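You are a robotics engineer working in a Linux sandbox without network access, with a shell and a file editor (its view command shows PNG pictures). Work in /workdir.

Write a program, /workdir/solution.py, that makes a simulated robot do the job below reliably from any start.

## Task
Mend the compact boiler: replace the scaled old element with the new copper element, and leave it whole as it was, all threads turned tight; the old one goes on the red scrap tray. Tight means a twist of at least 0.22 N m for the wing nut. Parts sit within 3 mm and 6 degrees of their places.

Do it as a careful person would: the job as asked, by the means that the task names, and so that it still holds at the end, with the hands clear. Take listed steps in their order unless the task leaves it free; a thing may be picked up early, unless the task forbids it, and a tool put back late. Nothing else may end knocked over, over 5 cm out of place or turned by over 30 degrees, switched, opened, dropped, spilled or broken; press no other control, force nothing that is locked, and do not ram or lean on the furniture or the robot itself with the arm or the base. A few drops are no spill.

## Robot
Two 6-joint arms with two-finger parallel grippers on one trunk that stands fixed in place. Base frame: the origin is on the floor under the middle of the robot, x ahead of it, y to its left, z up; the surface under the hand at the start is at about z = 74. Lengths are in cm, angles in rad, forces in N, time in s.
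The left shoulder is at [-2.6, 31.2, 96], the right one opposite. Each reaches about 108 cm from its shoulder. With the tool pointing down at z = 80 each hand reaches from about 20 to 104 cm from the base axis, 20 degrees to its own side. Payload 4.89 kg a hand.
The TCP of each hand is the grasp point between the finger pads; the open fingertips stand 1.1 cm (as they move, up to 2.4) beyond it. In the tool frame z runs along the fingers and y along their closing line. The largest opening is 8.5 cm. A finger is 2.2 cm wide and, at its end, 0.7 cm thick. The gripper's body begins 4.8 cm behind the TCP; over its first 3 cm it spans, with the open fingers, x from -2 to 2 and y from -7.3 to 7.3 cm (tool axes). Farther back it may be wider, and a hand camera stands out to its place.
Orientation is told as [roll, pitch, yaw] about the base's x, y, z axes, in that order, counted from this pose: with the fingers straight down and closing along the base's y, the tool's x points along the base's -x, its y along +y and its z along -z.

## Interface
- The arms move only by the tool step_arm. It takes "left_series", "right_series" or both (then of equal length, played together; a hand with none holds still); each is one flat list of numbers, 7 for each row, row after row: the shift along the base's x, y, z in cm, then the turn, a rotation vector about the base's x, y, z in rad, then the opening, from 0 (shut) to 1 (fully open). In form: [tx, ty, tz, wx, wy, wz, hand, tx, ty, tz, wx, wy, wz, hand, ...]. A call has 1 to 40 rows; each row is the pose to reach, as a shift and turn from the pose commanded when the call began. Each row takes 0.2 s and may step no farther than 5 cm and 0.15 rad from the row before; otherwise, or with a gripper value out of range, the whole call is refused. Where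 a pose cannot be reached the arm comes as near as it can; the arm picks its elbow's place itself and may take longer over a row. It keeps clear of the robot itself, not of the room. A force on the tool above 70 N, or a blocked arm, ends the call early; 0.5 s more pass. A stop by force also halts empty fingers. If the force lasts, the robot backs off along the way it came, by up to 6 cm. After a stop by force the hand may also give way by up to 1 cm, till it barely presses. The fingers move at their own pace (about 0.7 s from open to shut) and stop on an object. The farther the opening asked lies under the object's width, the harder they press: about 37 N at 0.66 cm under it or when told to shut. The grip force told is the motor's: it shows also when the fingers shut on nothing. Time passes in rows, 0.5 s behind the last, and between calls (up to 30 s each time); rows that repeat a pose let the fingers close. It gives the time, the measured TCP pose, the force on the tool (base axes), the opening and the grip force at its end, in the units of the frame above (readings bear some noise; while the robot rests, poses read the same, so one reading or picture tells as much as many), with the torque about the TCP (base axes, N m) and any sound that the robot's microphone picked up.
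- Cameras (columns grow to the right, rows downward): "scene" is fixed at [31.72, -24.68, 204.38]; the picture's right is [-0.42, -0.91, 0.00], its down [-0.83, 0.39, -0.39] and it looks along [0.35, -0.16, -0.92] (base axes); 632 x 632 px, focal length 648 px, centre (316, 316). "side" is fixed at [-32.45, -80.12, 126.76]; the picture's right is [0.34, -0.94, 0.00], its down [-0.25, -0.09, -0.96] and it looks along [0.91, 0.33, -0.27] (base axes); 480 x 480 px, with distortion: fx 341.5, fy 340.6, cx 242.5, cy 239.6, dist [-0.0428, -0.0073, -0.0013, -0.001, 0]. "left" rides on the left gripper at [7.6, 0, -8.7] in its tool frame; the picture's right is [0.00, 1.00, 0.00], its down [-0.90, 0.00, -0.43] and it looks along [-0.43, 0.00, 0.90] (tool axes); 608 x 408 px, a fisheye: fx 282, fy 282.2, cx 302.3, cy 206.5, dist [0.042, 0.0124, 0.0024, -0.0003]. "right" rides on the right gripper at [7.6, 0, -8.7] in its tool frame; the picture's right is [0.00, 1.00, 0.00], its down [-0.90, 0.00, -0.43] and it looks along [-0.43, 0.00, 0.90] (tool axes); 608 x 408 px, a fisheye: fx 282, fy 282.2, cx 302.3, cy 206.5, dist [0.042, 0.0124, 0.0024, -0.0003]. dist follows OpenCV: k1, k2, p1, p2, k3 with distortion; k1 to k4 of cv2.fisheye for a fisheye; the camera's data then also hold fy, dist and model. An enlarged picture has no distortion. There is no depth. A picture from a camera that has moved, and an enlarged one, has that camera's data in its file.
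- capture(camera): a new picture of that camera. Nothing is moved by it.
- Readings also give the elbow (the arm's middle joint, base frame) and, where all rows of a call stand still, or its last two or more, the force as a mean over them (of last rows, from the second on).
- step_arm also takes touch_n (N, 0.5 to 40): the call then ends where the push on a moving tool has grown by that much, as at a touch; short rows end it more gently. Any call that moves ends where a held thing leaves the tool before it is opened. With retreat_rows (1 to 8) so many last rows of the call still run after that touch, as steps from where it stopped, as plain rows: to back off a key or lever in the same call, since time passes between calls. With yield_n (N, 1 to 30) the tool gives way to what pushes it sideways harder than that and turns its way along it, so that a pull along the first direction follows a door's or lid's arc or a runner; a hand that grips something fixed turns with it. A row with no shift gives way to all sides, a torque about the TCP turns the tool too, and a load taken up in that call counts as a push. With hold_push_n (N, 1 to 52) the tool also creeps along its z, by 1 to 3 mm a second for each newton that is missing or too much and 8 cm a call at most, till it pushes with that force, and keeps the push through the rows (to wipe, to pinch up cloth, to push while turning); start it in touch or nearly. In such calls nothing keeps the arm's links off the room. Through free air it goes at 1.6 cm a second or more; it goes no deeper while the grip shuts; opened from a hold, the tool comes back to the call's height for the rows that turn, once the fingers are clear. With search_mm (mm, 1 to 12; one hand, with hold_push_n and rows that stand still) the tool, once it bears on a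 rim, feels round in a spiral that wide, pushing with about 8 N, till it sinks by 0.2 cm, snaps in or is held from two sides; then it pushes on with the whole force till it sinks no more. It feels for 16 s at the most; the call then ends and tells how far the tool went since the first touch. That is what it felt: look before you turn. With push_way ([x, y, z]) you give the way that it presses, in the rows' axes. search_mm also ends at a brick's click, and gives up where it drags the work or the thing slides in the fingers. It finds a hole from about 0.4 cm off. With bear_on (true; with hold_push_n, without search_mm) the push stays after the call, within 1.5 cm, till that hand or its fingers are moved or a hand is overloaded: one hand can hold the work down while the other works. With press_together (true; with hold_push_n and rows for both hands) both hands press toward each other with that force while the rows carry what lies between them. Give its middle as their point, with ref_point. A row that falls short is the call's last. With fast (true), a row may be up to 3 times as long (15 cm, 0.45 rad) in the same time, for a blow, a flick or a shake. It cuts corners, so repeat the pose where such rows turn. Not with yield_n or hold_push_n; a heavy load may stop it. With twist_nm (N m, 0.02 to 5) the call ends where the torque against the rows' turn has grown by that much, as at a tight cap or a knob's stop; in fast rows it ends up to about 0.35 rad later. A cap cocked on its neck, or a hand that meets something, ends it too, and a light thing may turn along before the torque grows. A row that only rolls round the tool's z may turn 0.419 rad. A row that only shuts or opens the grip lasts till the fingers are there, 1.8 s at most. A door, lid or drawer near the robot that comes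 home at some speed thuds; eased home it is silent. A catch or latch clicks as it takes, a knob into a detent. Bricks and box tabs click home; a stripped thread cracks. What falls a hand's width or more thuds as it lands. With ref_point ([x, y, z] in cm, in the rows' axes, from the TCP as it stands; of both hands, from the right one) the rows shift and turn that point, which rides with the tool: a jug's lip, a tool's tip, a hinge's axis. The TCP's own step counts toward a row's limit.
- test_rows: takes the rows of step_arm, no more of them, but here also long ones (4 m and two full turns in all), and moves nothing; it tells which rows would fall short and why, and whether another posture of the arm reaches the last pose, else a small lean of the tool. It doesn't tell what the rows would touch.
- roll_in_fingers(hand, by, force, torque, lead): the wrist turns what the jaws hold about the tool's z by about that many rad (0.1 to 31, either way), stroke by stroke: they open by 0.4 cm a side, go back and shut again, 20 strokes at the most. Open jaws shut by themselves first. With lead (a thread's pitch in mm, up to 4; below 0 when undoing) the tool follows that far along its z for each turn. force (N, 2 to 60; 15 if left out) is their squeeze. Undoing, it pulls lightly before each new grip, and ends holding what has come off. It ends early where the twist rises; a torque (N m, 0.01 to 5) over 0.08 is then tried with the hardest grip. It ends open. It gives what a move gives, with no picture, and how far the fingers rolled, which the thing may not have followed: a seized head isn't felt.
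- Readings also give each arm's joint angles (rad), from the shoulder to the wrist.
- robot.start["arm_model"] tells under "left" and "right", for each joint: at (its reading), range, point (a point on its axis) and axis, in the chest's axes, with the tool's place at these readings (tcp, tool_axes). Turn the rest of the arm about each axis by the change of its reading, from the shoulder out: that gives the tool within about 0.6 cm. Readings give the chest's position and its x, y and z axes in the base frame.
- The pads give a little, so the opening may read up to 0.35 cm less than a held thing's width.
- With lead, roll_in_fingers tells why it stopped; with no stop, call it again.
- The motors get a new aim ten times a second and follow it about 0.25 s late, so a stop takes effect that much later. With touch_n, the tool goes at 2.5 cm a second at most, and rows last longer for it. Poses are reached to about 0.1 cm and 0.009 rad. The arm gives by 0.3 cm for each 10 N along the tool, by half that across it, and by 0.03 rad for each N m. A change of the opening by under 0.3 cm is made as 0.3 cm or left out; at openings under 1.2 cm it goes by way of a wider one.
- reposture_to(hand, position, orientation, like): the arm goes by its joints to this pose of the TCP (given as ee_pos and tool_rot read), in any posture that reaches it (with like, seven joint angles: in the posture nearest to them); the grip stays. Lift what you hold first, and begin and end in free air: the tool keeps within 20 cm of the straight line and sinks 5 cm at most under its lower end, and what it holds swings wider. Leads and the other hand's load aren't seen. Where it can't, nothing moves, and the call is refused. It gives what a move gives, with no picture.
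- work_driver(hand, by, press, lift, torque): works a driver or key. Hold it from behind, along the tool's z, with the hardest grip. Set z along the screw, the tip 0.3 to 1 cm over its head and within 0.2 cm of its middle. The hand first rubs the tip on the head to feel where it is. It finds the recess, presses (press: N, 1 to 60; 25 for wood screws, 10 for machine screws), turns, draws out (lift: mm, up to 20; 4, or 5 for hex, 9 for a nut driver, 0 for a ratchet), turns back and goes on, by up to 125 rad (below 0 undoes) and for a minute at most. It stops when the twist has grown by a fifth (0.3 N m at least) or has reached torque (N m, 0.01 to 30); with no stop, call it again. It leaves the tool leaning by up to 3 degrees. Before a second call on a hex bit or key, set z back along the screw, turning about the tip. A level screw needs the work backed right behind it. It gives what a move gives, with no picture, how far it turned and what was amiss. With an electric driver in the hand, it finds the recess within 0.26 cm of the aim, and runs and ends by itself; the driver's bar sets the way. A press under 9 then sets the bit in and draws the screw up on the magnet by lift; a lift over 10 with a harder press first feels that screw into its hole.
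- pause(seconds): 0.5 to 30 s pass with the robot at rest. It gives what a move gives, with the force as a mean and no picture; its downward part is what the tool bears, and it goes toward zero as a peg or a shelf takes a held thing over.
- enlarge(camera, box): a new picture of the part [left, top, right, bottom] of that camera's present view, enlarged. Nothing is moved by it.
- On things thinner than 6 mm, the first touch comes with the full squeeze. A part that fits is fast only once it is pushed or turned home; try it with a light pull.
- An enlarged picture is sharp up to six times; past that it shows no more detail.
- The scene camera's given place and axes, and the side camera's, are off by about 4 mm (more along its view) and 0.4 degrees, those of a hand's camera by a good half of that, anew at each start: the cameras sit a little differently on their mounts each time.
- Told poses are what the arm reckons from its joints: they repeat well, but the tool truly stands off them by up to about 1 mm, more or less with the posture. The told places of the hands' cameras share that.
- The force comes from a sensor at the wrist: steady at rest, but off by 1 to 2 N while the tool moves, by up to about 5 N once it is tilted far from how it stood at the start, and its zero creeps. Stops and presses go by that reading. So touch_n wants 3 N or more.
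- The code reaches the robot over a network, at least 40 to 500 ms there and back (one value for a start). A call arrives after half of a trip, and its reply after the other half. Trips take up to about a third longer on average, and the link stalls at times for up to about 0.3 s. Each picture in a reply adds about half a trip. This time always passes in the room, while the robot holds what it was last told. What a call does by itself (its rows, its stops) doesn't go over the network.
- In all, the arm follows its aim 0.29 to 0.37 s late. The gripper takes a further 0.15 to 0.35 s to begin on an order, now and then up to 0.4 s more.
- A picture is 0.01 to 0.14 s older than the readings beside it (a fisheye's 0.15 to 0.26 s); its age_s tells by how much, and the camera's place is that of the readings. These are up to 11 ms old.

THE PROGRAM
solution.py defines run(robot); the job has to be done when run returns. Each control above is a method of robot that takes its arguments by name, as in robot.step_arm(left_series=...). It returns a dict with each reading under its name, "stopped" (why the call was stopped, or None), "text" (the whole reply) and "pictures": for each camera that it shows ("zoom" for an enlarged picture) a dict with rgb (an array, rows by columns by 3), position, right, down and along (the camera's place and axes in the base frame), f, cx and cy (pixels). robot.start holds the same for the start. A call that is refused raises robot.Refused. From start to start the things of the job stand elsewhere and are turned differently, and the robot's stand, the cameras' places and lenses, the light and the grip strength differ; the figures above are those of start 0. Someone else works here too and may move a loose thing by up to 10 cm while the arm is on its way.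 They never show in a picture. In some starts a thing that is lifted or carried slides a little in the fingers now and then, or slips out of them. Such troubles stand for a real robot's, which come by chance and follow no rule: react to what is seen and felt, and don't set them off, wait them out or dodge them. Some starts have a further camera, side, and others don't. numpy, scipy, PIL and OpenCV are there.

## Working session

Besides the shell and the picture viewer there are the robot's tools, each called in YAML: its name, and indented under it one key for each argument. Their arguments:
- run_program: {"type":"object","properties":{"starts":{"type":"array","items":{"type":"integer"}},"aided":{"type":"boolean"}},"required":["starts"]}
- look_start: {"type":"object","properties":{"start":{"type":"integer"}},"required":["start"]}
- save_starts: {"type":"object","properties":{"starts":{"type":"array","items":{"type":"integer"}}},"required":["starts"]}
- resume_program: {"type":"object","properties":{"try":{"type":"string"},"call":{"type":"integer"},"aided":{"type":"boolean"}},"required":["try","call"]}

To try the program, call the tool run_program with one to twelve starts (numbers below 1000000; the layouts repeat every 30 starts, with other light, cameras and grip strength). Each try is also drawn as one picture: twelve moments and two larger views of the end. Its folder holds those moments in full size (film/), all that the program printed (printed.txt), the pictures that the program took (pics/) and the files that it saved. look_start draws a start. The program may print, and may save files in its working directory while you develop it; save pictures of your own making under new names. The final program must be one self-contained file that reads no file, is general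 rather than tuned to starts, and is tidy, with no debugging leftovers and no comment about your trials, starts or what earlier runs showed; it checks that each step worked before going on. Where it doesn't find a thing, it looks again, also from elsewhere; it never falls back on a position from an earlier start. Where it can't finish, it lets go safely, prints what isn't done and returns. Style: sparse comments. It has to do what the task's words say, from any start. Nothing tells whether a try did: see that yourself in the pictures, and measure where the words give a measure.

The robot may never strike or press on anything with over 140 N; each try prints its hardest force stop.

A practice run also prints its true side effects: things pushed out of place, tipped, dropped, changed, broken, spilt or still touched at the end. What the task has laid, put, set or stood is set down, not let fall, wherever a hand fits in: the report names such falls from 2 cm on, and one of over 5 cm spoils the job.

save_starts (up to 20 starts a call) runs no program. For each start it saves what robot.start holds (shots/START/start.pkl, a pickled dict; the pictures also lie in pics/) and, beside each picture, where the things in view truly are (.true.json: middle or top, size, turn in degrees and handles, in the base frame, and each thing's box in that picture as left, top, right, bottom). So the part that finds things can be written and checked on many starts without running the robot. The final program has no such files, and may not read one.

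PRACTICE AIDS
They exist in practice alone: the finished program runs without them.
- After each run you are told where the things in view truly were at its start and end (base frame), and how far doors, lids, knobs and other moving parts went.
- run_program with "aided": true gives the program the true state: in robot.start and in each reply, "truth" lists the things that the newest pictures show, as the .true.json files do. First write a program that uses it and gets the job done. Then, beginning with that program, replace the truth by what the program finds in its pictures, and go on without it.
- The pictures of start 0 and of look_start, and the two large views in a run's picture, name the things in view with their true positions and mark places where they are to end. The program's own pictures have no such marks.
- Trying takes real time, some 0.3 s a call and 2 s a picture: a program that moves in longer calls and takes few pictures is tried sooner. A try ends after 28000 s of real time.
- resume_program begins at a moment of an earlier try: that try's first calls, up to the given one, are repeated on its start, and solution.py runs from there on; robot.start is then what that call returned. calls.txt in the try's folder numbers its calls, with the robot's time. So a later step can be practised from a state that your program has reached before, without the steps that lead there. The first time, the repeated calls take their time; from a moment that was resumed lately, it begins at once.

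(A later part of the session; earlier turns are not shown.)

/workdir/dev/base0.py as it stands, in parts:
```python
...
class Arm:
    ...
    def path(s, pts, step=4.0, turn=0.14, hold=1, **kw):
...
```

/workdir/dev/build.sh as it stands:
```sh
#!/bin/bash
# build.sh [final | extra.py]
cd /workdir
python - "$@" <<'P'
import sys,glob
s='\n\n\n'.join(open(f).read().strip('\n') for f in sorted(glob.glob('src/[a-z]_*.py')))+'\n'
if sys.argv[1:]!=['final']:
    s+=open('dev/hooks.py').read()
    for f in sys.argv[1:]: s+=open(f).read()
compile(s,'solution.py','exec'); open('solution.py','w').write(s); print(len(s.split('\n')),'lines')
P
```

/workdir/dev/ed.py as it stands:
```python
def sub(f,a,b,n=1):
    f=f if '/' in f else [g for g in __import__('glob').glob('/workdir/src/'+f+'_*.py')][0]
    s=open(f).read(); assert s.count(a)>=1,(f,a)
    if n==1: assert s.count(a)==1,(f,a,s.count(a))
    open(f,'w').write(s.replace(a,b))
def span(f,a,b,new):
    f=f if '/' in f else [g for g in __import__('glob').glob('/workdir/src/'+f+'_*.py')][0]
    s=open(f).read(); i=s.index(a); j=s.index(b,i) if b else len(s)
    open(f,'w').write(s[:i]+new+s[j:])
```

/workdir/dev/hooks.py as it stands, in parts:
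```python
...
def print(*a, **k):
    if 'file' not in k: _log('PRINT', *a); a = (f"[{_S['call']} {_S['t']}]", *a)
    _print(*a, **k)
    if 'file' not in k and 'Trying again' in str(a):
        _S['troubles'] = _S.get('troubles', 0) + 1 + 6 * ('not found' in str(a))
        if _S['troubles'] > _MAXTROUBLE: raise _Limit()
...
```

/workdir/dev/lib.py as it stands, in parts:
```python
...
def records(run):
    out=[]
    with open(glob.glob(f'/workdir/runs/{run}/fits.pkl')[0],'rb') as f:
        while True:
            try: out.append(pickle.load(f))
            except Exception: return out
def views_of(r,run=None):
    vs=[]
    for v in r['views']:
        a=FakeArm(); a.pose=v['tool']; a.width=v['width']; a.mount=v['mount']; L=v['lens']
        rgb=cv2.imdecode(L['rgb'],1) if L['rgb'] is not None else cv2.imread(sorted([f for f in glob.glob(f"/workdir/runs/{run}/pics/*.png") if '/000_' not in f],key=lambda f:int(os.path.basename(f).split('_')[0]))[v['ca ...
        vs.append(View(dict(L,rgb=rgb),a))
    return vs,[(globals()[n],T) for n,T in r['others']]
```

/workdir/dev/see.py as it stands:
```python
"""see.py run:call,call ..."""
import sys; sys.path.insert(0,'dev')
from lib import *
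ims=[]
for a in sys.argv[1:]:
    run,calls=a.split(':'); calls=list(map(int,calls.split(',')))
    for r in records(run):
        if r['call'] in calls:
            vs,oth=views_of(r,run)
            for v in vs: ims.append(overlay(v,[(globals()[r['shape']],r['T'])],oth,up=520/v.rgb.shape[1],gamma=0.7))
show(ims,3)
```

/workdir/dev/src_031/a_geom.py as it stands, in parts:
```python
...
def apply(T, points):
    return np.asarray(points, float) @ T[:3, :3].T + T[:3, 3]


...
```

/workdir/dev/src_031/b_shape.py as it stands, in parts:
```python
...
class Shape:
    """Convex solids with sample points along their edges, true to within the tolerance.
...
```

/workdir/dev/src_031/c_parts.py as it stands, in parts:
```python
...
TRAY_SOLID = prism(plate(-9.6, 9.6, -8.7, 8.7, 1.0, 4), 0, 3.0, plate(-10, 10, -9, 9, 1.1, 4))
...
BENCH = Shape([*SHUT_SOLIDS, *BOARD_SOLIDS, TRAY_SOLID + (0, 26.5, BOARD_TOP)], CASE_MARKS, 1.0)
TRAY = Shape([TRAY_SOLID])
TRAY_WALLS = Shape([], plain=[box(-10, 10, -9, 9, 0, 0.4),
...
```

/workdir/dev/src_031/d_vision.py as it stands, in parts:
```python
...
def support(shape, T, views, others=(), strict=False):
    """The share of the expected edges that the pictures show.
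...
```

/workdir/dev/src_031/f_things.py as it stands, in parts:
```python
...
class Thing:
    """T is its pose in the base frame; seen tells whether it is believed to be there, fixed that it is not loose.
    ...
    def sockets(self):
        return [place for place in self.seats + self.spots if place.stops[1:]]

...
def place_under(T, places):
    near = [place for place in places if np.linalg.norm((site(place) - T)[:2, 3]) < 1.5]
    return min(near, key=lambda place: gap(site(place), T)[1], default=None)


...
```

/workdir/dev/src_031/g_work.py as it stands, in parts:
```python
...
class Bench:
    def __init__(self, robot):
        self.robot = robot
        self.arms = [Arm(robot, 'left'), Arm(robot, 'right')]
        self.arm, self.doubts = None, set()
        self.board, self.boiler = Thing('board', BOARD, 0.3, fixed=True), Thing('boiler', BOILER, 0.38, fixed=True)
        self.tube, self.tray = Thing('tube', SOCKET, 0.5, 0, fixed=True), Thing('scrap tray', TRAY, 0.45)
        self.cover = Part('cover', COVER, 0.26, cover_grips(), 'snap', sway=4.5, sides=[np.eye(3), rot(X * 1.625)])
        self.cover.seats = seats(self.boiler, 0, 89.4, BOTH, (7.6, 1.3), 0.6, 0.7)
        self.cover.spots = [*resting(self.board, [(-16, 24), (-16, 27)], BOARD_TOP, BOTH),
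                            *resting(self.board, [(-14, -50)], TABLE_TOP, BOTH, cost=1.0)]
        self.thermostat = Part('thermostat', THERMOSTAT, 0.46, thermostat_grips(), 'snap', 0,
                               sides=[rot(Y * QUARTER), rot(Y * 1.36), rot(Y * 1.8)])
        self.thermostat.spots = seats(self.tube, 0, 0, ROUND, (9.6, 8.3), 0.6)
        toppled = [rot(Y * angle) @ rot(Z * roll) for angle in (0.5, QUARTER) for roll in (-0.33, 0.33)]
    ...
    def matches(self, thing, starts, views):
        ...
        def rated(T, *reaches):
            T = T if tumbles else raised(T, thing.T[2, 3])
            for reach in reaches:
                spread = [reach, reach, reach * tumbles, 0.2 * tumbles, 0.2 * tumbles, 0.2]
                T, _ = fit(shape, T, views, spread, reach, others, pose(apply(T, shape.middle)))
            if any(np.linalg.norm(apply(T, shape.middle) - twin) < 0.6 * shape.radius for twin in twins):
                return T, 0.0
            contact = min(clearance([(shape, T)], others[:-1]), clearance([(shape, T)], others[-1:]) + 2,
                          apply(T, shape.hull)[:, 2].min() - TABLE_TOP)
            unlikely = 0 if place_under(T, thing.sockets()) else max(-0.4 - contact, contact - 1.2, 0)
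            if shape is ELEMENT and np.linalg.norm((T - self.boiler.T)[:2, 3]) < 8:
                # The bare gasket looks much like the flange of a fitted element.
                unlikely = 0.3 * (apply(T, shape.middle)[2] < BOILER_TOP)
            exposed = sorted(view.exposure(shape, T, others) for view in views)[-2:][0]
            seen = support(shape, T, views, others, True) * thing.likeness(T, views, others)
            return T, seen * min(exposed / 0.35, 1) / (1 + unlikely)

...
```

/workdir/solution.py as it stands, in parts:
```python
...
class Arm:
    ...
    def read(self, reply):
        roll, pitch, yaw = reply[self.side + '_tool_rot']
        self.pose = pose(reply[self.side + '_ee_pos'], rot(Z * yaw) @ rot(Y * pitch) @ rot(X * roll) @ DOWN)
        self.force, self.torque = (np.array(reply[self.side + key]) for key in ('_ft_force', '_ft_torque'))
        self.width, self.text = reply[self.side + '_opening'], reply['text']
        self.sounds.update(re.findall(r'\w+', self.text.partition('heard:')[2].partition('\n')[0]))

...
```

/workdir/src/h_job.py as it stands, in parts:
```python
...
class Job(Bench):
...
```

run_program:
  starts: [241,243,245,246,247,248,249,251,252,253,254,242]
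  aided: true

```text
start 241: the program ran to its end; ended at 1060 s after 393 calls; force stops 0; side effects: none; picture: runs/032_start241/film.png
truly, at the start (base frame, cm): new copper element middle [96.5, -5.8, 81.2], turned 107.0 degrees; service cover middle [87.7, 20.6, 93.6], turned -87.0 degrees; red scrap tray top [86.3, 47.1, 75.6], turned -87.0 degrees
truly, at the end (base frame, cm): new copper element middle [87.6, 20.6, 87.1], turned 94.0 degrees; service cover middle [87.7, 20.6, 93.6], turned -87.0 degrees; scaled old element middle [86.3, 46.8, 81.6], turned -87.0 degrees; red scrap tray top [86.3, 47.1, 75.6], turned -87.0 degrees
[114 415.0] Trying again: the right wing nut has shifted against its place.
[393 1059.7] The boiler is mended.

start 243: the program ran to its end; ended at 1177 s after 427 calls; force stops 0; side effects: none; picture: runs/032_start243/film.png
truly, at the start (base frame, cm): new copper element middle [85.5, -41.3, 81.2], turned 91.0 degrees; service cover middle [82.4, -11.9, 93.6], turned -102.0 degrees; red scrap tray top [88.1, 14.0, 75.6], turned -102.0 degrees; compact boiler middle [83.3, -12.1, 83.9], turned -102.0 degrees
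truly, at the end (base frame, cm): new copper element middle [82.4, -12.0, 87.1], turned 77.0 degrees; service cover middle [82.4, -11.9, 93.6], turned -102.0 degrees; scaled old element middle [85.3, 12.8, 81.6], turned -103.0 degrees; red scrap tray top [88.1, 14.0, 75.6], turned -102.0 degrees
[49 156.6] Trying again: the thermostat slipped out of the fingers.
[427 1176.9] The boiler is mended.

start 245: the program ran to its end; ended at 1092 s after 369 calls; force stops 0; side effects: none; picture: runs/032_start245/film.png
truly, at the start (base frame, cm): new copper element middle [94.1, -12.6, 81.2], turned 104.0 degrees; service cover middle [84.9, 17.5, 93.6], turned -92.0 degrees; red scrap tray top [86.0, 44.0, 75.6], turned -92.0 degrees
truly, at the end (base frame, cm): new copper element middle [84.9, 17.5, 87.1], turned 88.0 degrees; service cover middle [85.0, 17.5, 93.6], turned -92.0 degrees; scaled old element middle [86.0, 43.8, 81.6], turned -92.0 degrees; red scrap tray top [86.0, 44.0, 75.6], turned -92.0 degrees
[369 1091.7] The boiler is mended.

start 246: the program ran to its end; ended at 1065 s after 364 calls; force stops 0; side effects: none; picture: runs/032_start246/film.png
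truly, at the start (base frame, cm): new copper element middle [92.2, -3.1, 81.4], turned -61.0 degrees; service cover middle [81.6, 23.2, 93.6], turned -81.0 degrees; red scrap tray top [77.5, 49.4, 75.6], turned -81.0 degrees; scrap tray middle [77.5, 49.4, 76.7], turned -81.0 degrees; compact boiler middle [82.6, 23.4, 83.9], turned -81.0 degrees
truly, at the end (base frame, cm): new copper element middle [81.7, 23.2, 87.1], turned -81.0 degrees; service cover middle [81.7, 23.2, 93.6], turned -81.0 degrees; scaled old element middle [77.6, 49.3, 81.6], turned -81.0 degrees; red scrap tray top [77.6, 49.4, 75.6], turned -81.0 degrees
[364 1064.4] The boiler is mended.

start 247: the program ran to its end; ended at 1168 s after 384 calls; force stops 0; side effects: none; picture: runs/032_start247/film.png
truly, at the start (base frame, cm): new copper element middle [99.4, -6.6, 81.2], turned -134.0 degrees; service cover middle [86.6, 20.3, 93.6], turned -85.0 degrees; red scrap tray top [84.2, 46.7, 75.6], turned -85.0 degrees
truly, at the end (base frame, cm): new copper element middle [86.6, 20.4, 87.1], turned -85.0 degrees; service cover middle [86.6, 20.3, 93.6], turned -85.0 degrees; scaled old element middle [84.3, 46.5, 81.6], turned -84.0 degrees; red scrap tray top [84.2, 46.7, 75.6], turned -85.0 degrees
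[384 1167.6] The boiler is mended.

start 248: the program ran to its end; ended at 1215 s after 420 calls; force stops 0; side effects: none; picture: runs/032_start248/film.png
truly, at the start (base frame, cm): new copper element middle [90.1, -2.5, 81.3], turned 28.0 degrees; service cover middle [80.0, 25.2, 93.6], turned -88.0 degrees; red scrap tray top [78.9, 51.7, 75.6], turned -88.0 degrees
truly, at the end (base frame, cm): new copper element middle [80.0, 25.2, 87.1], turned 92.0 degrees; service cover middle [80.0, 25.2, 93.6], turned -88.0 degrees; scaled old element middle [78.9, 51.4, 81.6], turned -87.0 degrees; red scrap tray top [78.9, 51.7, 75.6], turned -88.0 degrees
[254 737.1] Trying again: the right wing nut slipped out of the fingers.
[295 903.7] Trying again: the right wing nut has not stayed where it was put.
[420 1215.1] The boiler is mended.

start 249: the program ran to its end; ended at 1106 s after 365 calls; force stops 0; side effects: none; picture: runs/032_start249/film.png
truly, at the start (base frame, cm): new copper element middle [79.4, -51.5, 81.2], turned 113.0 degrees; service cover middle [84.0, -22.5, 93.6], turned -121.0 degrees; red scrap tray top [97.7, 0.2, 75.6], turned -121.0 degrees
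truly, at the end (base frame, cm): new copper element middle [84.1, -22.6, 87.1], turned 59.0 degrees; service cover middle [84.0, -22.6, 93.6], turned -121.0 degrees; scaled old element middle [94.7, 0.0, 81.6], turned -121.0 degrees; red scrap tray top [97.7, 0.1, 75.6], turned -121.0 degrees
[365 1106.0] The boiler is mended.

start 251: the program ran to its end; ended at 1061 s after 385 calls; force stops 0; side effects: none; picture: runs/032_start251/film.png
truly, at the start (base frame, cm): new copper element middle [90.5, -11.3, 81.2], turned -179.0 degrees; service cover middle [88.4, 15.8, 93.6], turned -99.0 degrees; red scrap tray top [92.6, 41.9, 75.6], turned -99.0 degrees
truly, at the end (base frame, cm): new copper element middle [88.4, 15.7, 87.1], turned -100.0 degrees; service cover middle [88.3, 15.7, 93.6], turned -99.0 degrees; scaled old element middle [92.7, 41.7, 81.6], turned -99.0 degrees
[385 1061.4] The boiler is mended.

start 252: the program ran to its end; ended at 1146 s after 372 calls; force stops 0; side effects: none; picture: runs/032_start252/film.png
truly, at the start (base frame, cm): new copper element middle [94.2, -17.1, 81.2], turned 4.0 degrees; service cover middle [81.2, 11.4, 93.6], turned -87.0 degrees; red scrap tray top [79.7, 37.8, 75.6], turned -87.0 degrees
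truly, at the end (base frame, cm): new copper element middle [81.3, 11.4, 87.1], turned 93.0 degrees; service cover middle [81.2, 11.4, 93.6], turned -87.0 degrees; scaled old element middle [79.8, 37.7, 81.6], turned -86.0 degrees; red scrap tray top [79.7, 37.8, 75.6], turned -87.0 degrees
[372 1146.2] The boiler is mended.

start 253: the program ran to its end; ended at 1813 s after 543 calls; force stops 0; side effects: none; picture: runs/032_start253/film.png
truly, at the start (base frame, cm): new copper element middle [66.0, -40.3, 81.2], turned -90.0 degrees; service cover middle [87.7, -20.0, 93.6], turned -122.0 degrees; red scrap tray top [101.8, 2.4, 75.6], turned -122.0 degrees; compact boiler middle [88.5, -20.5, 83.9], turned -122.0 degrees
truly, at the end (base frame, cm): new copper element middle [87.7, -20.1, 87.1], turned -122.0 degrees; service cover middle [87.7, -20.1, 93.6], turned -121.0 degrees; scaled old element middle [98.5, 2.2, 81.6], turned -124.0 degrees; red scrap tray top [101.8, 2.4, 75.6], turned -122.0 degrees
[468 1430.7] Trying again: the scrap tray was not found.
[541 1791.2] Trying again: the scrap tray was not found.
[541 1791.2] Stopped: . Not done: see that the old element is still on the tray; take the hands away.

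start 254: the program ran to its end; ended at 980 s after 384 calls; force stops 0; side effects: none; picture: runs/032_start254/film.png
truly, at the start (base frame, cm): new copper element middle [75.8, -7.1, 81.2], turned -138.0 degrees; service cover middle [84.8, 20.1, 93.6], turned -96.0 degrees; red scrap tray top [87.6, 46.5, 75.6], turned -96.0 degrees
truly, at the end (base frame, cm): new copper element middle [84.8, 20.1, 87.1], turned -96.0 degrees; service cover middle [84.8, 20.2, 93.6], turned -96.0 degrees; scaled old element middle [87.7, 46.2, 81.6], turned -97.0 degrees
[384 980.5] The boiler is mended.

start 242: the program ran to its end; ended at 1386 s after 446 calls; force stops 0; side effects: none; picture: runs/032_start242/film.png
truly, at the start (base frame, cm): new copper element middle [88.9, -29.5, 79.2], turned -2.0 degrees; service cover middle [82.7, -0.9, 93.6], turned -103.0 degrees; red scrap tray top [88.9, 24.8, 75.6], turned -103.0 degrees
truly, at the end (base frame, cm): oval gasket middle [82.7, -1.0, 90.0], turned -104.0 degrees; new copper element middle [82.7, -1.0, 87.1], turned 76.0 degrees; clamp frame middle [82.8, -1.0, 91.5], turned -103.0 degrees; wing nut middle [84.6, 6.6, 92.2], turned -30.0 degrees; wing nut middle [80.9, -8.5, 92.2], turned -30.0 degrees; stem thermostat middle [82.7, -1.0, 90.2], turned -104.0 degrees; service cover middle [82.7, -1.0, 93.6], turned -104.0 degrees; scaled old element middle [89.0, 24.8, 81.6], turned -104.0 degrees
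[188 646.1] Trying again: the new element is not where it was.
[446 1386.4] The boiler is mended.
```

```bash
cd /workdir && grep -h "scrap tray" runs/032_start253/log.txt | cut -c1-200 | head -24; grep -h "check scrap tray" runs/032_*/log.txt runs/030_*/log.txt | sed 's/.*seen //' | cut -c1-4 | sort | paste -s; python dev/audit.py runs/032_* runs/030_* | cut -c1-260; c=$(grep -h "check scrap tray" runs/032_start253/log.txt | sed -n 2p | cut -c2-5 | tr -d ' '); m=$(grep -h "measure scrap tray" runs/032_start253/log.txt | sed -n 1p | cut -c2-5 | tr -d ' '); python dev/see.py 032_start253:$c,$m
```

```text
[ 160  492.8] >> put ('scrap tray', array([-2.5 , -1.5 ,  9.59]), 0.0)
[ 160  492.8] >> lower ('scrap tray', array([-2.5 , -1.5 ,  9.59]), 0.0)
[ 163  497.2] check scrap tray: seen 0.70 at [-0.29 26.24 75.2 ] yaw 0.2 moved [-0.39 -0.06  0.  ] ERR [-0.4   0.02  0.  ] yaw -0.1 tilt 0.0/0 
[ 390 1070.5] check scrap tray: seen 0.43 at [-0.09 26.39 75.2 ] yaw 0.2 moved [0.25 0.02 0.  ] ERR [-0.15  0.04  0.  ] yaw -0.1 tilt 0.0/0 
[ 392 1072.7] >> locate scrap tray
[ 398 1087.9] scan scrap tray cpu 11 0.26 [-0.06 26.37 76.7 ] t0.00 | 0.26 [-0.06 26.37 76.7 ] t0.00 | 0.26 [-0.06 26.37 76.7 ] t0.00 | 0.26 [-0.06 26.37 76.7 ] t0.00 ERR [-0.14  0.01  0.  ] yaw -0.1 
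[ 402 1116.7] scan scrap tray cpu 7 0.31 [-0.17 26.35 76.7 ] t0.00 | 0.31 [-0.17 26.35 76.7 ] t0.00 | 0.31 [-0.17 26.35 76.7 ] t0.00 | 0.31 [-0.17 26.35 76.7 ] t0.00 ERR [-0.24  0.04  0.  ] yaw -0.2 t
[ 415 1167.2] scan scrap tray cpu 11 0.34 [-0.16 26.29 76.7 ] t0.00 | 0.34 [-0.16 26.29 76.7 ] t0.00 | 0.34 [-0.16 26.29 76.7 ] t0.00 | 0.34 [-0.16 26.29 76.7 ] t0.00 ERR [-0.26 -0.    0.  ] yaw -1.0 
[ 419 1194.3] measure scrap tray cpu 4 0.25 [ 0.01 26.41 76.7 ] t0.00 | 0.25 [ 0.01 26.41 76.7 ] t0.00 | 0.25 [ 0.01 26.41 76.7 ] t0.00 | 0.25 [ 0.01 26.41 76.7 ] t0.00 ERR [-0.05  0.    0.  ] yaw -1.
[ 426 1223.5] scan scrap tray cpu 8 0.25 [-0.18 36.18 76.7 ] t0.00 | 0.25 [-0.18 36.18 76.7 ] t0.00 | 0.23 [-0.21 36.13 76.7 ] t0.00 | 0.23 [-0.21 36.13 76.7 ] t0.00 ERR [5.01 8.36 0.  ] yaw 1.0 tilt 
[ 432 1253.0] scan scrap tray cpu 9 0.25 [ 0.11 26.48 76.7 ] t0.00 | 0.25 [ 0.11 26.48 76.7 ] t0.00 | 0.25 [ 0.11 26.48 76.7 ] t0.00 | 0.25 [ 0.11 26.48 76.7 ] t0.00 ERR [0.07 0.01 0.  ] yaw -0.2 tilt
[ 438 1284.4] scan scrap tray cpu 8 0.14 [ -9.69 -22.28  76.7 ] t0.00 | 0.08 [ -4.89 -21.06  76.7 ] t0.00 | 0.07 [ -4.85 -20.57  76.7 ] t0.00 | 0.06 [ -5.24 -26.1   76.7 ] t0.00 
[ 444 1313.1] scan scrap tray cpu 8 0.18 [-31.92 -27.43  76.7 ] t0.00 | 0.18 [-31.92 -27.43  76.7 ] t0.00 | 0.16 [-31.93 -24.46  76.7 ] t0.00 | 0.16 [-31.93 -24.46  76.7 ] t0.00 
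[ 450 1343.6] scan scrap tray cpu 8 0.12 [ -4.58 -29.56  76.7 ] t0.00 | 0.12 [ -4.59 -29.56  76.7 ] t0.00 | 0.09 [ 10.8 -56.4  76.7] t0.00 | 0.09 [ 10.8 -56.4  76.7] t0.00 
[ 456 1372.3] scan scrap tray cpu 9 0.14 [-31.31 -21.93  76.7 ] t0.00 | 0.14 [-32.77 -41.18  76.7 ] t0.00 | 0.14 [-14.17 -48.2   76.7 ] t0.00 | 0.14 [-14.17 -48.2   76.7 ] t0.00 
[ 462 1402.8] scan scrap tray cpu 8 0.20 [  6.91 -85.5   76.7 ] t0.00 | 0.20 [  6.91 -85.49  76.7 ] t0.00 | 0.20 [  7.4  -85.37  76.7 ] t0.00 | 0.20 [  7.4  -85.37  76.7 ] t0.00 
[ 468 1430.7] scan scrap tray cpu 9 0.18 [-11.62 -84.79  76.7 ] t0.00 | 0.14 [-11.14 -49.88  76.7 ] t0.00 | 0.14 [-11.14 -49.88  76.7 ] t0.00 | 0.13 [-11.66 -66.77  76.7 ] t0.00 
[ 468 1430.7] PRINT Trying again: the scrap tray was not found.
[ 471 1453.2] >> locate scrap tray
[ 477 1468.3] scan scrap tray cpu 10 0.26 [-0.05 26.36 76.7 ] t0.00 | 0.26 [-0.05 26.36 76.7 ] t0.00 | 0.26 [-0.05 26.36 76.7 ] t0.00 | 0.26 [-0.05 26.36 76.7 ] t0.00 ERR [-0.13 -0.01  0.  ] yaw -0.1 
[ 481 1496.5] scan scrap tray cpu 7 0.31 [-0.16 26.34 76.7 ] t0.00 | 0.31 [-0.16 26.34 76.7 ] t0.00 | 0.31 [-0.16 26.34 76.7 ] t0.00 | 0.31 [-0.16 26.34 76.7 ] t0.00 ERR [-0.24  0.04  0.  ] yaw -0.2 t
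[ 488 1531.4] scan scrap tray cpu 10 0.35 [-0.18 26.29 76.7 ] t0.00 | 0.35 [-0.18 26.29 76.7 ] t0.00 | 0.35 [-0.18 26.29 76.7 ] t0.00 | 0.35 [-0.18 26.29 76.7 ] t0.00 ERR [-0.28  0.    0.  ] yaw -1.0 
[ 492 1557.5] measure scrap tray cpu 4 0.24 [ 0.03 26.42 76.7 ] t0.00 | 0.24 [ 0.03 26.42 76.7 ] t0.00 | 0.24 [ 0.03 26.42 76.7 ] t0.00 | 0.24 [ 0.03 26.42 76.7 ] t0.00 ERR [-0.03 -0.01  0.  ] yaw -1.
[ 499 1586.5] scan scrap tray cpu 8 0.26 [-0.24 36.22 76.7 ] t0.00 | 0.26 [-0.23 36.21 76.7 ] t0.00 | 0.25 [-0.15 36.18 76.7 ] t0.00 | 0.24 [ 0.97 25.39 76.7 ] t0.00 ERR [4.98 8.42 0.  ] yaw 1.2 tilt 
0.43	0.51	0.55	0.56	0.57	0.62	0.65	0.67	0.68	0.69	0.70	0.72	0.72	0.73	0.73	0.76	0.76	0.76	0.76	0.77	0.77	0.77	0.78	0.79	0.79	0.81	0.83	0.84	0.85	0.85	0.85	0.86	0.86	0.86	0.87
032_start241 element 0.10/+0.00 -179°t0 | cover 0.00/+0.00 0°t0 | board 0.00/+0.00 0°t0 | gasket 0.00/+0.00 0°t0 | frame 0.00/+0.00 -1°t0 | nutL 0.00/+0.00 75°t0 | nutR 0.00/+0.00 72°t0 | thermostat 0.00/+0.00 -1°t0 | t-shirt 0.00/+0.00 0°tNone | leaflet 0.00/
032_start242 element 0.12/+0.00 -180°t0 | cover 0.12/+0.00 0°t0 | board 0.04/+0.00 1°t0 | frame 0.15/+0.00 1°t0 | nutL 0.14/+0.00 74°t0 | nutR 0.14/+0.00 74°t0 | thermostat 0.12/+0.00 0°t0 | t-shirt 0.97/+0.00 0°tNone | leaflet 0.00/+0.00 0°t0 | gasket 0.12/+0
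032_start243 element 0.12/+0.00 -180°t0 | cover 0.02/+0.00 1°t0 | board 0.04/+0.00 1°t0 | frame 0.12/+0.00 1°t0 | nutL 0.14/+0.00 75°t0 | nutR 0.14/+0.00 70°t0 | thermostat 0.02/+0.00 -59°t0 | t-shirt 0.97/+0.00 0°tNone | leaflet 1.09/+0.00 1°t0 | gasket 0.02/
032_start245 element 0.00/+0.00 -180°t0 | cover 0.10/+0.00 0°t0 | board 0.00/+0.00 0°t0 | gasket 0.10/+0.00 0°t0 | frame 0.10/+0.00 0°t0 | nutL 0.10/+0.00 76°t0 | nutR 0.00/+0.00 73°t0 | thermostat 0.10/+0.00 1°t0 | t-shirt 0.00/+0.00 0°tNone | leaflet 0.10/+0
032_start246 element 0.00/+0.00 0°t0 | cover 0.00/+0.00 0°t0 | board 0.00/+0.00 0°t0 | frame 0.10/+0.00 0°t0 | nutL 0.00/+0.00 73°t0 | thermostat 0.00/+0.00 -1°t0 | gasket 0.14/+0.00 0°t0 | nutR 0.00/+0.00 74°t0 | t-shirt 0.10/+0.00 0°tNone | leaflet 0.14/+0.0
032_start247 element 0.10/+0.00 0°t0 | cover 0.00/+0.00 0°t0 | board 0.00/+0.00 0°t0 | gasket 0.00/+0.00 0°t0 | frame 0.00/+0.00 0°t0 | nutL 0.00/+0.00 76°t0 | nutR 0.00/+0.00 73°t0 | thermostat 0.00/+0.00 1°t0 | t-shirt 0.00/+0.00 0°tNone | leaflet 0.10/+0.00
032_start248 element 0.10/+0.00 -180°t0 | cover 0.10/+0.00 0°t0 | board 0.10/+0.00 0°t0 | gasket 0.10/+0.00 0°t0 | frame 0.00/+0.00 1°t0 | nutL 0.10/+0.00 72°t0 | nutR 0.10/+0.00 59°t0 | thermostat 0.10/+0.00 3°t0 | t-shirt 0.14/+0.00 0°tNone | leaflet 0.84/+0
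032_start249 element 0.00/+0.00 -180°t0 | cover 0.10/+0.00 0°t0 | board 0.14/+0.00 0°t0 | frame 0.00/+0.00 0°t0 | nutL 0.00/+0.00 73°t0 | nutR 0.10/+0.00 75°t0 | thermostat 0.10/+0.00 1°t0 | t-shirt 0.10/+0.00 0°tNone | leaflet 0.10/+0.00 0°t0 | gasket 0.10/+0
032_start251 element 0.00/+0.00 -1°t0 | cover 0.10/+0.00 0°t0 | board 0.00/+0.00 0°t0 | gasket 0.10/+0.00 0°t0 | frame 0.20/+0.00 0°t0 | nutL 0.00/+0.00 72°t0 | nutR 0.00/+0.00 71°t0 | thermostat 0.10/+0.00 0°t0 | t-shirt 0.10/+0.00 0°tNone | leaflet 0.10/+0.0
032_start252 element 0.10/+0.00 -180°t0 | cover 0.00/+0.00 0°t0 | board 0.00/+0.00 0°t0 | gasket 0.00/+0.00 0°t0 | frame 0.14/+0.00 0°t0 | nutL 0.00/+0.00 74°t0 | nutR 0.00/+0.00 76°t0 | thermostat 0.00/+0.00 0°t0 | t-shirt 0.00/+0.00 0°tNone | leaflet 0.10/+0
032_start253 element 0.00/+0.00 0°t0 | cover 0.00/+0.00 1°t0 | board 0.10/+0.00 0°t0 | frame 0.10/+0.00 0°t0 | nutL 0.10/+0.00 119°t0 | nutR 0.10/+0.00 74°t0 | thermostat 0.00/+0.00 0°t0 | t-shirt 0.10/+0.00 0°tNone | leaflet 0.10/+0.00 0°t0 | gasket 0.00/+0.0
032_start254 element 0.10/+0.00 0°t0 | cover 0.00/+0.00 0°t0 | board 0.10/+0.00 0°t0 | gasket 0.00/+0.00 0°t0 | frame 0.10/+0.00 0°t0 | nutL 0.10/+0.00 70°t0 | nutR 0.10/+0.00 75°t0 | thermostat 0.00/+0.00 -1°t0 | t-shirt 0.10/+0.00 0°tNone tz [0.39, 0.41, 0.4
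030_start210 element 0.10/+0.00 0°t0 | cover 0.00/+0.00 0°t0 | board 0.00/+0.00 0°t0 | frame 0.14/+0.00 0°t0 | nutL 0.10/+0.00 74°t0 | nutR 0.00/+0.00 75°t0 | thermostat 0.00/+0.00 1°t0 | t-shirt 0.00/+0.00 0°tNone | leaflet 0.14/+0.00 0°t0 | gasket 0.00/+0.00
030_start212 element 0.15/+0.00 -179°t0 | cover 0.15/+0.00 0°t0 | board 0.14/+0.00 1°t0 | frame 0.15/+0.00 0°t0 | nutL 0.14/+0.00 75°t0 | nutR 0.27/+0.00 59°t0 | thermostat 0.15/+0.00 1°t0 | t-shirt 0.98/+0.00 0°tNone | leaflet 0.78/+0.00 1°t0 | gasket 0.15/+0
030_start214 element 0.14/+0.00 -180°t0 | cover 28.95/-14.20 1°t0 | board 0.14/+0.00 0°t0 | nutL 0.00/+0.00 0°t0 | gasket 0.00/+0.00 0°t0 | frame 72.27/-90.80 -6°t0 | nutR 0.10/+0.00 0°t0 | thermostat 34.54/-9.60 15°t0 | t-shirt 0.14/+0.00 0°tNone | leaflet 0.
030_start220 element 0.00/+0.00 -180°t0 | cover 0.00/+0.00 0°t0 | board 0.00/+0.00 0°t0 | frame 0.10/+0.00 0°t0 | nutL 0.00/+0.00 73°t0 | nutR 0.10/+0.00 90°t0 | thermostat 0.00/+0.00 -2°t0 | t-shirt 0.00/+0.00 0°tNone | leaflet 0.00/+0.00 0°t0 | gasket 0.00/+
030_start223 element 0.00/+0.00 0°t0 | cover 0.00/+0.00 1°t0 | board 0.00/+0.00 0°t0 | frame 0.00/+0.00 0°t0 | nutL 0.00/+0.00 116°t0 | nutR 0.10/+0.00 74°t0 | thermostat 0.10/+0.00 -1°t0 | t-shirt 0.10/+0.00 0°tNone | leaflet 0.00/+0.00 0°t0 | gasket 0.10/+0.
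030_start224 element 0.14/+0.00 0°t0 | cover 0.10/+0.00 -1°t0 | board 0.10/+0.00 0°t0 | gasket 0.10/+0.00 0°t0 | frame 0.14/+0.00 0°t0 | nutL 0.10/+0.00 74°t0 | nutR 0.14/+0.00 74°t0 | thermostat 0.10/+0.00 -1°t0 | t-shirt 0.10/+0.00 0°tNone tz [0.35, 0.37, 0.
['new copper element', 'service cover', 'compact boiler', 'repair board', 'scrap tray', 'oval gasket', 'clamp frame', 'wing nut L', 'wing nut R', 'stem thermostat', 'scaled old element', 'blue t-shirt']
```

View /tmp/a.png

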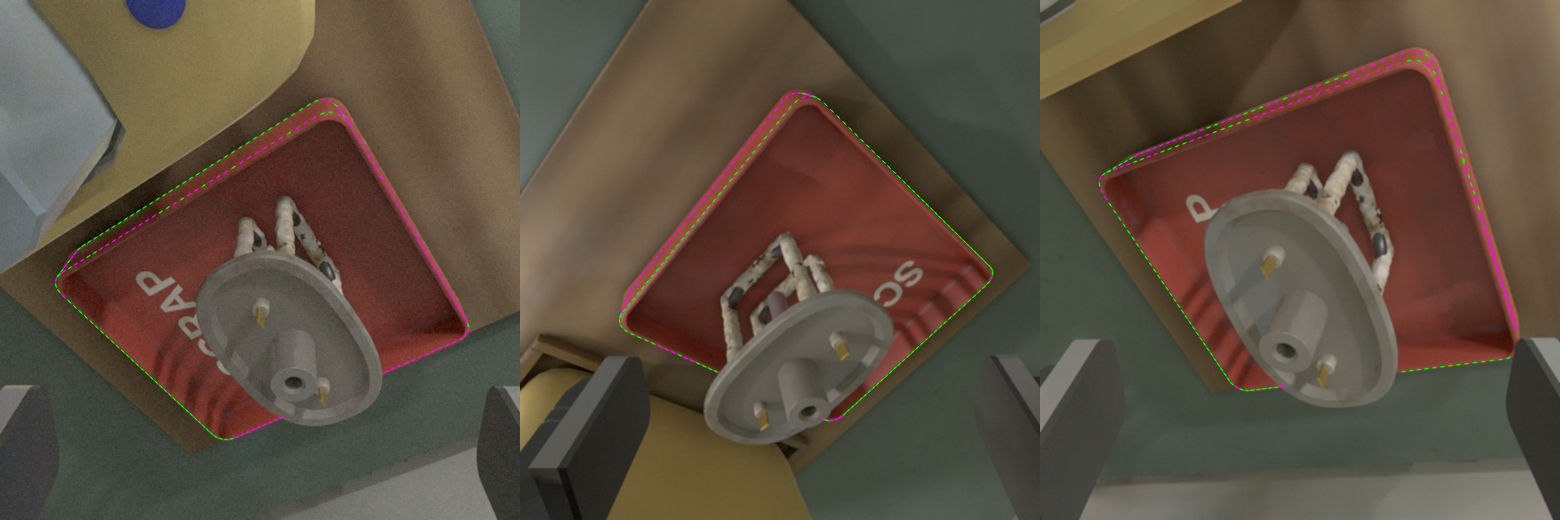

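```bash
cd /workdir && sed -n 20,60p dev/lib.py && cat > dev/t_tray.py <<'P'
import sys; sys.path.insert(0,'dev')
from lib import *
rows=[]
for d in sorted(glob.glob('runs/02[678]_*')+glob.glob('runs/03[02]_*')):
    run=d.split('/')[1]
    for r in records(run):
        if r['name']!='scrap tray': continue
        t=[t for t in r['truth'] or [] if t['name']=='scrap tray' and 'centre' in t]
        err=np.linalg.norm(apply(r['T'],TRAY.middle)-t[0]['centre']) if t else 99
        try: vs,oth=views_of(r,run)
        except Exception as e: continue
        sc=[]
        for tol in 0.035,0.09,0.14,0.2:
            TRAY.tolerance=tol; sc.append(support(TRAY,r['T'],vs,oth,r['kind']!='check'))
        rows.append((r['kind'],err<0.9,err,run,r['call'],np.array(sc)))
for kind in 'check','scan','measure':
    for ok in True,False:
        R=[x for x in rows if x[0]==kind and x[1]==ok]; R.sort(key=lambda x:x[5][2]*(1 if ok else -1))
        print(kind,ok,len(R))
        for x in R[:5]: print('   ',x[3],x[4],'err %.1f'%x[2],x[5].round(2))
P
OMP_NUM_THREADS=1 timeout 550 python dev/t_tray.py
```

```text
        px,n=view.normals(apply(T,shape.points[idx]),shape.ways[idx]@T[:3,:3].T)
        tr=view.match(px,n,max(1,0.035*view.scale(apply(T,shape.middle))))[1]
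        for p,nn,t in zip(px,n,tr):
            p=(p+.5)*up-.5; d=np.array([nn[1],-nn[0]])*2
            cv2.line(im,tuple(((p-d)*16).astype(int).tolist()),tuple(((p+d)*16).astype(int).tolist()),(0,255,0) if t>0.4 else (255,0,255),1,cv2.LINE_AA,4)
    return im
def show(ims,cols,path='/tmp/a.png'):
    h=max(i.shape[0] for i in ims); w=max(i.shape[1] for i in ims)
    W=np.zeros((h*((len(ims)+cols-1)//cols),w*cols,3),np.uint8)
    for j,im in enumerate(ims): W[j//cols*h:j//cols*h+im.shape[0],j%cols*w:j%cols*w+im.shape[1]]=im
    cv2.imwrite(path,W[...,::-1])
def records(run):
    out=[]
    with open(glob.glob(f'/workdir/runs/{run}/fits.pkl')[0],'rb') as f:
        while True:
            try: out.append(pickle.load(f))
            except Exception: return out
def views_of(r,run=None):
    vs=[]
    for v in r['views']:
        a=FakeArm(); a.pose=v['tool']; a.width=v['width']; a.mount=v['mount']; L=v['lens']
        rgb=cv2.imdecode(L['rgb'],1) if L['rgb'] is not None else cv2.imread(sorted([f for f in glob.glob(f"/workdir/runs/{run}/pics/*.png") if '/000_' not in f],key=lambda f:int(os.path.basename(f).split('_')[0]))[v['call']])[...,::-1]
        vs.append(View(dict(L,rgb=rgb),a))
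    return vs,[(globals()[n],T) for n,T in r['others']]
check True 93
    032_start253 390 err 0.2 [0.43 0.53 0.63 0.7 ]
    028_start184 194 err 0.3 [0.53 0.61 0.68 0.73]
    030_start223 383 err 0.1 [0.55 0.62 0.72 0.8 ]
    028_start184 424 err 0.1 [0.64 0.7  0.73 0.76]
    028_start189 391 err 0.3 [0.56 0.66 0.74 0.8 ]
check False 26
    027_start183 195 err 1.2 [0.63 0.71 0.77 0.8 ]
    027_start183 171 err 1.2 [0.61 0.7  0.77 0.8 ]
    027_start183 198 err 1.2 [0.61 0.7  0.76 0.8 ]
    027_start183 187 err 1.2 [0.61 0.7  0.76 0.79]
    027_start183 179 err 1.2 [0.61 0.69 0.76 0.8 ]
scan True 17
    032_start253 505 err 0.0 [0.44 0.44 0.52 0.62]
    032_start253 432 err 0.1 [0.46 0.46 0.53 0.63]
    032_start253 477 err 0.1 [0.47 0.47 0.54 0.65]
    032_start253 398 err 0.1 [0.47 0.47 0.54 0.66]
    032_start253 402 err 0.2 [0.56 0.56 0.63 0.69]
scan False 14
    032_start253 499 err 9.8 [0.3  0.3  0.32 0.36]
    032_start253 426 err 9.7 [0.29 0.29 0.31 0.36]
    032_start253 535 err 99.0 [0.24 0.26 0.3  0.34]
    032_start253 462 err 99.0 [0.24 0.25 0.3  0.34]
    032_start253 523 err 99.0 [0.23 0.23 0.27 0.31]
measure True 9
    032_start253 419 err 0.0 [0.45 0.53 0.6  0.69]
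    032_start253 492 err 0.0 [0.44 0.52 0.61 0.7 ]
    028_start189 154 err 0.1 [0.52 0.66 0.75 0.79]
    027_start180 154 err 0.1 [0.51 0.68 0.76 0.81]
    027_start186 152 err 0.1 [0.68 0.77 0.82 0.85]
measure False 2
    027_start183 157 err 1.2 [0.65 0.7  0.73 0.75]
    027_start184 191 err 1.7 [0.5  0.55 0.59 0.62]
```

```bash
cd /workdir && sed -i 's/err<0.9,err/err<2,err/' dev/t_tray.py && OMP_NUM_THREADS=1 timeout 550 python dev/t_tray.py | grep -A5 "check False"
```

```text
check False 11
    028_start192 398 err 5.0 [0.43 0.47 0.5  0.52]
    028_start192 152 err 6.2 [0.42 0.44 0.46 0.47]
    027_start186 144 err 7.6 [0.12 0.17 0.23 0.27]
    028_start189 144 err 4.0 [0.1  0.15 0.21 0.25]
    027_start162 154 err 7.1 [0.1  0.16 0.2  0.23]
```

```bash
cd /workdir && PYTHONPATH=dev python - <<'P'
from ed import *
sub('c',"TRAY = Shape([TRAY_SOLID])","TRAY = Shape([TRAY_SOLID], tolerance=0.2)")
sub('g',"Thing('scrap tray', TRAY, 0.45)","Thing('scrap tray', TRAY, 0.55)")
sub('g',"""            unlikely = 0 if place_under(T, thing.sockets()) else max(-0.4 - contact, contact - 1.2, 0)
""","""            unlikely = 0 if place_under(T, thing.sockets()) else tumbles * max(-0.4 - contact, contact - 1.2, 0)
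""")
P
awk 'length>120 {print FILENAME":"FNR": "length}' src/*.py
python dev/resume.py 032_start253 388 13 right 'see that the old element is still on the tray' && grep -c . dev/x_res.py && sed -n '/^\[ 38[6-9]/p' runs/032_start253/log.txt | cut -c1-100; cat > dev/x_tray.py <<'P'

_review = Job.review
def _rv(s): s.tray.seen = False; _review(s)
Job.review = _rv
P
dev/build.sh dev/x_res.py dev/x_tray.py
```

```text
20
[ 386 1065.1]    r n=6  p=[ -0.31  -0.3  103.07] r=[0.01 0.01 1.02] f=[-0.2 -0.1 -1. ] tz=0.01 w=0.0
[ 387 1066.6]    r n=1  p=[ -0.31  -0.3  103.06] r=[0.01 0.01 1.02] f=[ 0.   0.  -0.9] tz=0.02 w=5.0
[ 388 1066.6] check cover: seen 0.61 at [-0.   -0.15 89.4 ] yaw 1.1 moved [0.03 0.02 0.  ] ERR [-0.1
[ 389 1070.5]    r n=11  p=[ -7.93  14.39 100.48] r=[ 0.   -0.2   0.43] f=[-0.8  0.2 -0.6] tz=0.0 w=
1925 lines
```

resume_program:
  try: "032_start253"
  call: 388
  aided: true

```text
start 253: the program ran to its end; ended at 1138 s after 22 calls; force stops 0; side effects: none; picture: runs/033_start253/film.png
truly, at the start (base frame, cm): new copper element middle [66.0, -40.3, 81.2], turned -90.0 degrees; service cover middle [87.7, -20.0, 93.6], turned -122.0 degrees; red scrap tray top [101.8, 2.4, 75.6], turned -122.0 degrees; compact boiler middle [88.5, -20.5, 83.9], turned -122.0 degrees
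truly, at the end (base frame, cm): new copper element middle [87.7, -20.1, 87.1], turned -122.0 degrees; service cover middle [87.7, -20.1, 93.6], turned -121.0 degrees; scaled old element middle [98.5, 2.2, 81.6], turned -124.0 degrees; red scrap tray top [101.8, 2.4, 75.6], turned -122.0 degrees
[20 1137.8] The boiler is mended.
```

```bash
cd /workdir && grep -E "tray|old" runs/033_start253/log.txt | cut -c1-130; cp -r src dev/src_033; dev/build.sh final; python - <<'P'
import ast,re
s=open('/workdir/solution.py').read(); t=ast.parse(s)
names=[n.name for n in ast.walk(t) if isinstance(n,(ast.FunctionDef,ast.ClassDef))]+[x.id for n in t.body if isinstance(n,ast.Assign) for x in ast.walk(n) if isinstance(x,ast.Name) and isinstance(x.ctx,ast.Store)]
print('unused',[n for n in names if len(re.findall(r'\b'+n+r'\b',s))<2]); print(re.findall(r'open\(|truth|pickle|time\.',s)); print(re.findall(r'#.*',s))
P
```

```text
[   9 1087.6] check old element: seen 0.48 at [-2.71 24.6  84.88] yaw 178.1 moved [0.09 0.03 0.  ] ERR [-0.1   0.18  0.18] yaw -0.
[   9 1087.6] >> locate scrap tray
[  15 1102.6] scan scrap tray cpu 9 0.68 [-0.16 26.47 76.7 ] t0.00 | 0.68 [-0.16 26.47 76.7 ] t0.00 | 0.68 [-0.16 26.47 76.7 ] t0.
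[  19 1126.1] measure scrap tray cpu 4 0.71 [-0.13 26.57 76.7 ] t0.00 | 0.71 [-0.13 26.57 76.7 ] t0.00 | 0.71 [-0.12 26.57 76.7 ] 
1806 lines
unused ['run']
[]
['# ---------------------------------------------------------------- poses', '# ---------------------------------------------------------------- shapes', '# The boiler, the board and the table have their origin on the floor under the element, x away from the robot.', '# ---------------------------------------------------------------- vision', '# ---------------------------------------------------------------- arms', '# ---------------------------------------------------------------- things', '# A grip that costs MAKESHIFT or more only serves to right a part that has fallen over.', '# stops are the heights over the place at which the hand halts; play is how far over it a first touch may come.', '# ---------------------------------------------------------------- seeing and moving at the bench', '# The bare gasket looks much like the flange of a fitted element.', '# ---------------------------------------------------------------- the job']
```

run_program:
  starts: [15,16,17,18,19]

```text
start 15: the program ran to its end; ended at 1069 s after 376 calls; force stops 0; side effects: none; picture: runs/034_start15/film.png
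truly, at the start (base frame, cm): new copper element middle [79.1, -20.0, 81.4], turned 99.0 degrees; service cover middle [82.1, 8.0, 93.6], turned -89.0 degrees; red scrap tray top [81.7, 34.4, 75.6], turned -89.0 degrees
truly, at the end (base frame, cm): new copper element middle [82.0, 7.9, 87.1], turned 91.0 degrees; service cover middle [82.0, 7.9, 93.6], turned -89.0 degrees; scaled old element middle [81.7, 34.3, 81.6], turned -89.0 degrees; red scrap tray top [81.7, 34.4, 75.6], turned -89.0 degrees
The boiler is mended.

start 16: the program ran to its end; ended at 1157 s after 380 calls; force stops 0; side effects: none; picture: runs/034_start16/film.png
truly, at the start (base frame, cm): new copper element middle [58.4, -46.5, 81.3], turned -36.0 degrees; service cover middle [79.8, -25.8, 93.6], turned -124.0 degrees; red scrap tray top [94.8, -3.9, 75.6], turned -124.0 degrees; compact boiler middle [80.6, -26.3, 83.9], turned -124.0 degrees
truly, at the end (base frame, cm): new copper element middle [79.9, -25.8, 87.1], turned 55.0 degrees; service cover middle [79.9, -25.8, 93.6], turned -124.0 degrees; scaled old element middle [91.8, -4.0, 81.6], turned -125.0 degrees; red scrap tray top [94.8, -3.9, 75.6], turned -124.0 degrees
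The boiler is mended.

start 17: the program ran to its end; ended at 984 s after 364 calls; force stops 0; side effects: none; picture: runs/034_start17/film.png
truly, at the start (base frame, cm): new copper element middle [59.9, -44.7, 79.7], turned -62.0 degrees; service cover middle [82.1, -30.6, 93.6], turned -128.0 degrees; red scrap tray top [98.3, -9.7, 75.6], turned -128.0 degrees
truly, at the end (base frame, cm): new copper element middle [82.2, -30.6, 87.1], turned -128.0 degrees; service cover middle [82.1, -30.6, 93.6], turned -128.0 degrees; scaled old element middle [95.2, -9.5, 81.6], turned -128.0 degrees; red scrap tray top [98.3, -9.7, 75.6], turned -128.0 degrees
The boiler is mended.

start 18: the program ran to its end; ended at 1021 s after 361 calls; force stops 0; side effects: none; picture: runs/034_start18/film.png
truly, at the start (base frame, cm): new copper element middle [84.1, -2.4, 81.9], turned -90.0 degrees; service cover middle [82.2, 23.6, 93.6], turned -90.0 degrees; red scrap tray top [82.1, 50.1, 75.6], turned -90.0 degrees
truly, at the end (base frame, cm): new copper element middle [82.3, 23.6, 87.1], turned -89.0 degrees; service cover middle [82.3, 23.6, 93.6], turned -89.0 degrees; scaled old element middle [82.2, 49.9, 81.6], turned -90.0 degrees; red scrap tray top [82.1, 50.1, 75.6], turned -90.0 degrees
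The boiler is mended.

start 19: the program ran to its end; ended at 938 s after 371 calls; force stops 0; side effects: none; picture: runs/034_start19/film.png
truly, at the start (base frame, cm): new copper element middle [55.5, -61.4, 81.9], turned -132.0 degrees; service cover middle [71.7, -40.9, 93.6], turned -132.0 degrees; red scrap tray top [89.5, -21.3, 75.6], turned -132.0 degrees
truly, at the end (base frame, cm): new copper element middle [71.8, -40.9, 87.1], turned -132.0 degrees; service cover middle [71.7, -40.9, 93.6], turned -132.0 degrees; scaled old element middle [89.4, -21.4, 81.6], turned -133.0 degrees; red scrap tray top [89.5, -21.3, 75.6], turned -132.0 degrees
The boiler is mended.
```

```bash
cd /workdir && cmp solution.py runs/034_start15/solution.py && echo same; ls runs/034_start15 runs/034_start15/film; ls runs/034_start15/pics | grep png | tail -22 | paste -s; tail -5 runs/034_start15/calls.txt
```

```text
same
runs/034_start15:
calls.txt
film
film.png
pics
printed.txt
solution.py

runs/034_start15/film:
00_0s.png
01_23s.png
02_73s.png
03_103s.png
04_180s.png
05_267s.png
06_339s.png
07_474s.png
08_585s.png
09_726s.png
10_1000s.png
11_1069s.png
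237_left.png	239_zoom.png	247_zoom.png	248_left.png	256_zoom.png	259_zoom.png	301_zoom.png	308_zoom.png	309_left.png	318_zoom.png	320_zoom.png	357_zoom.png	369_zoom.png	377_zoom.png	378_zoom.png	393_zoom.png	395_zoom.png	402_left.png	403_zoom.png	418_zoom.png	421_zoom.png	423_zoom.png
372 1058.4 s step_arm
373 1058.7 s enlarge
374 1061.0 s step_arm
375 1061.2 s enlarge
376 1068.4 s step_arm
```

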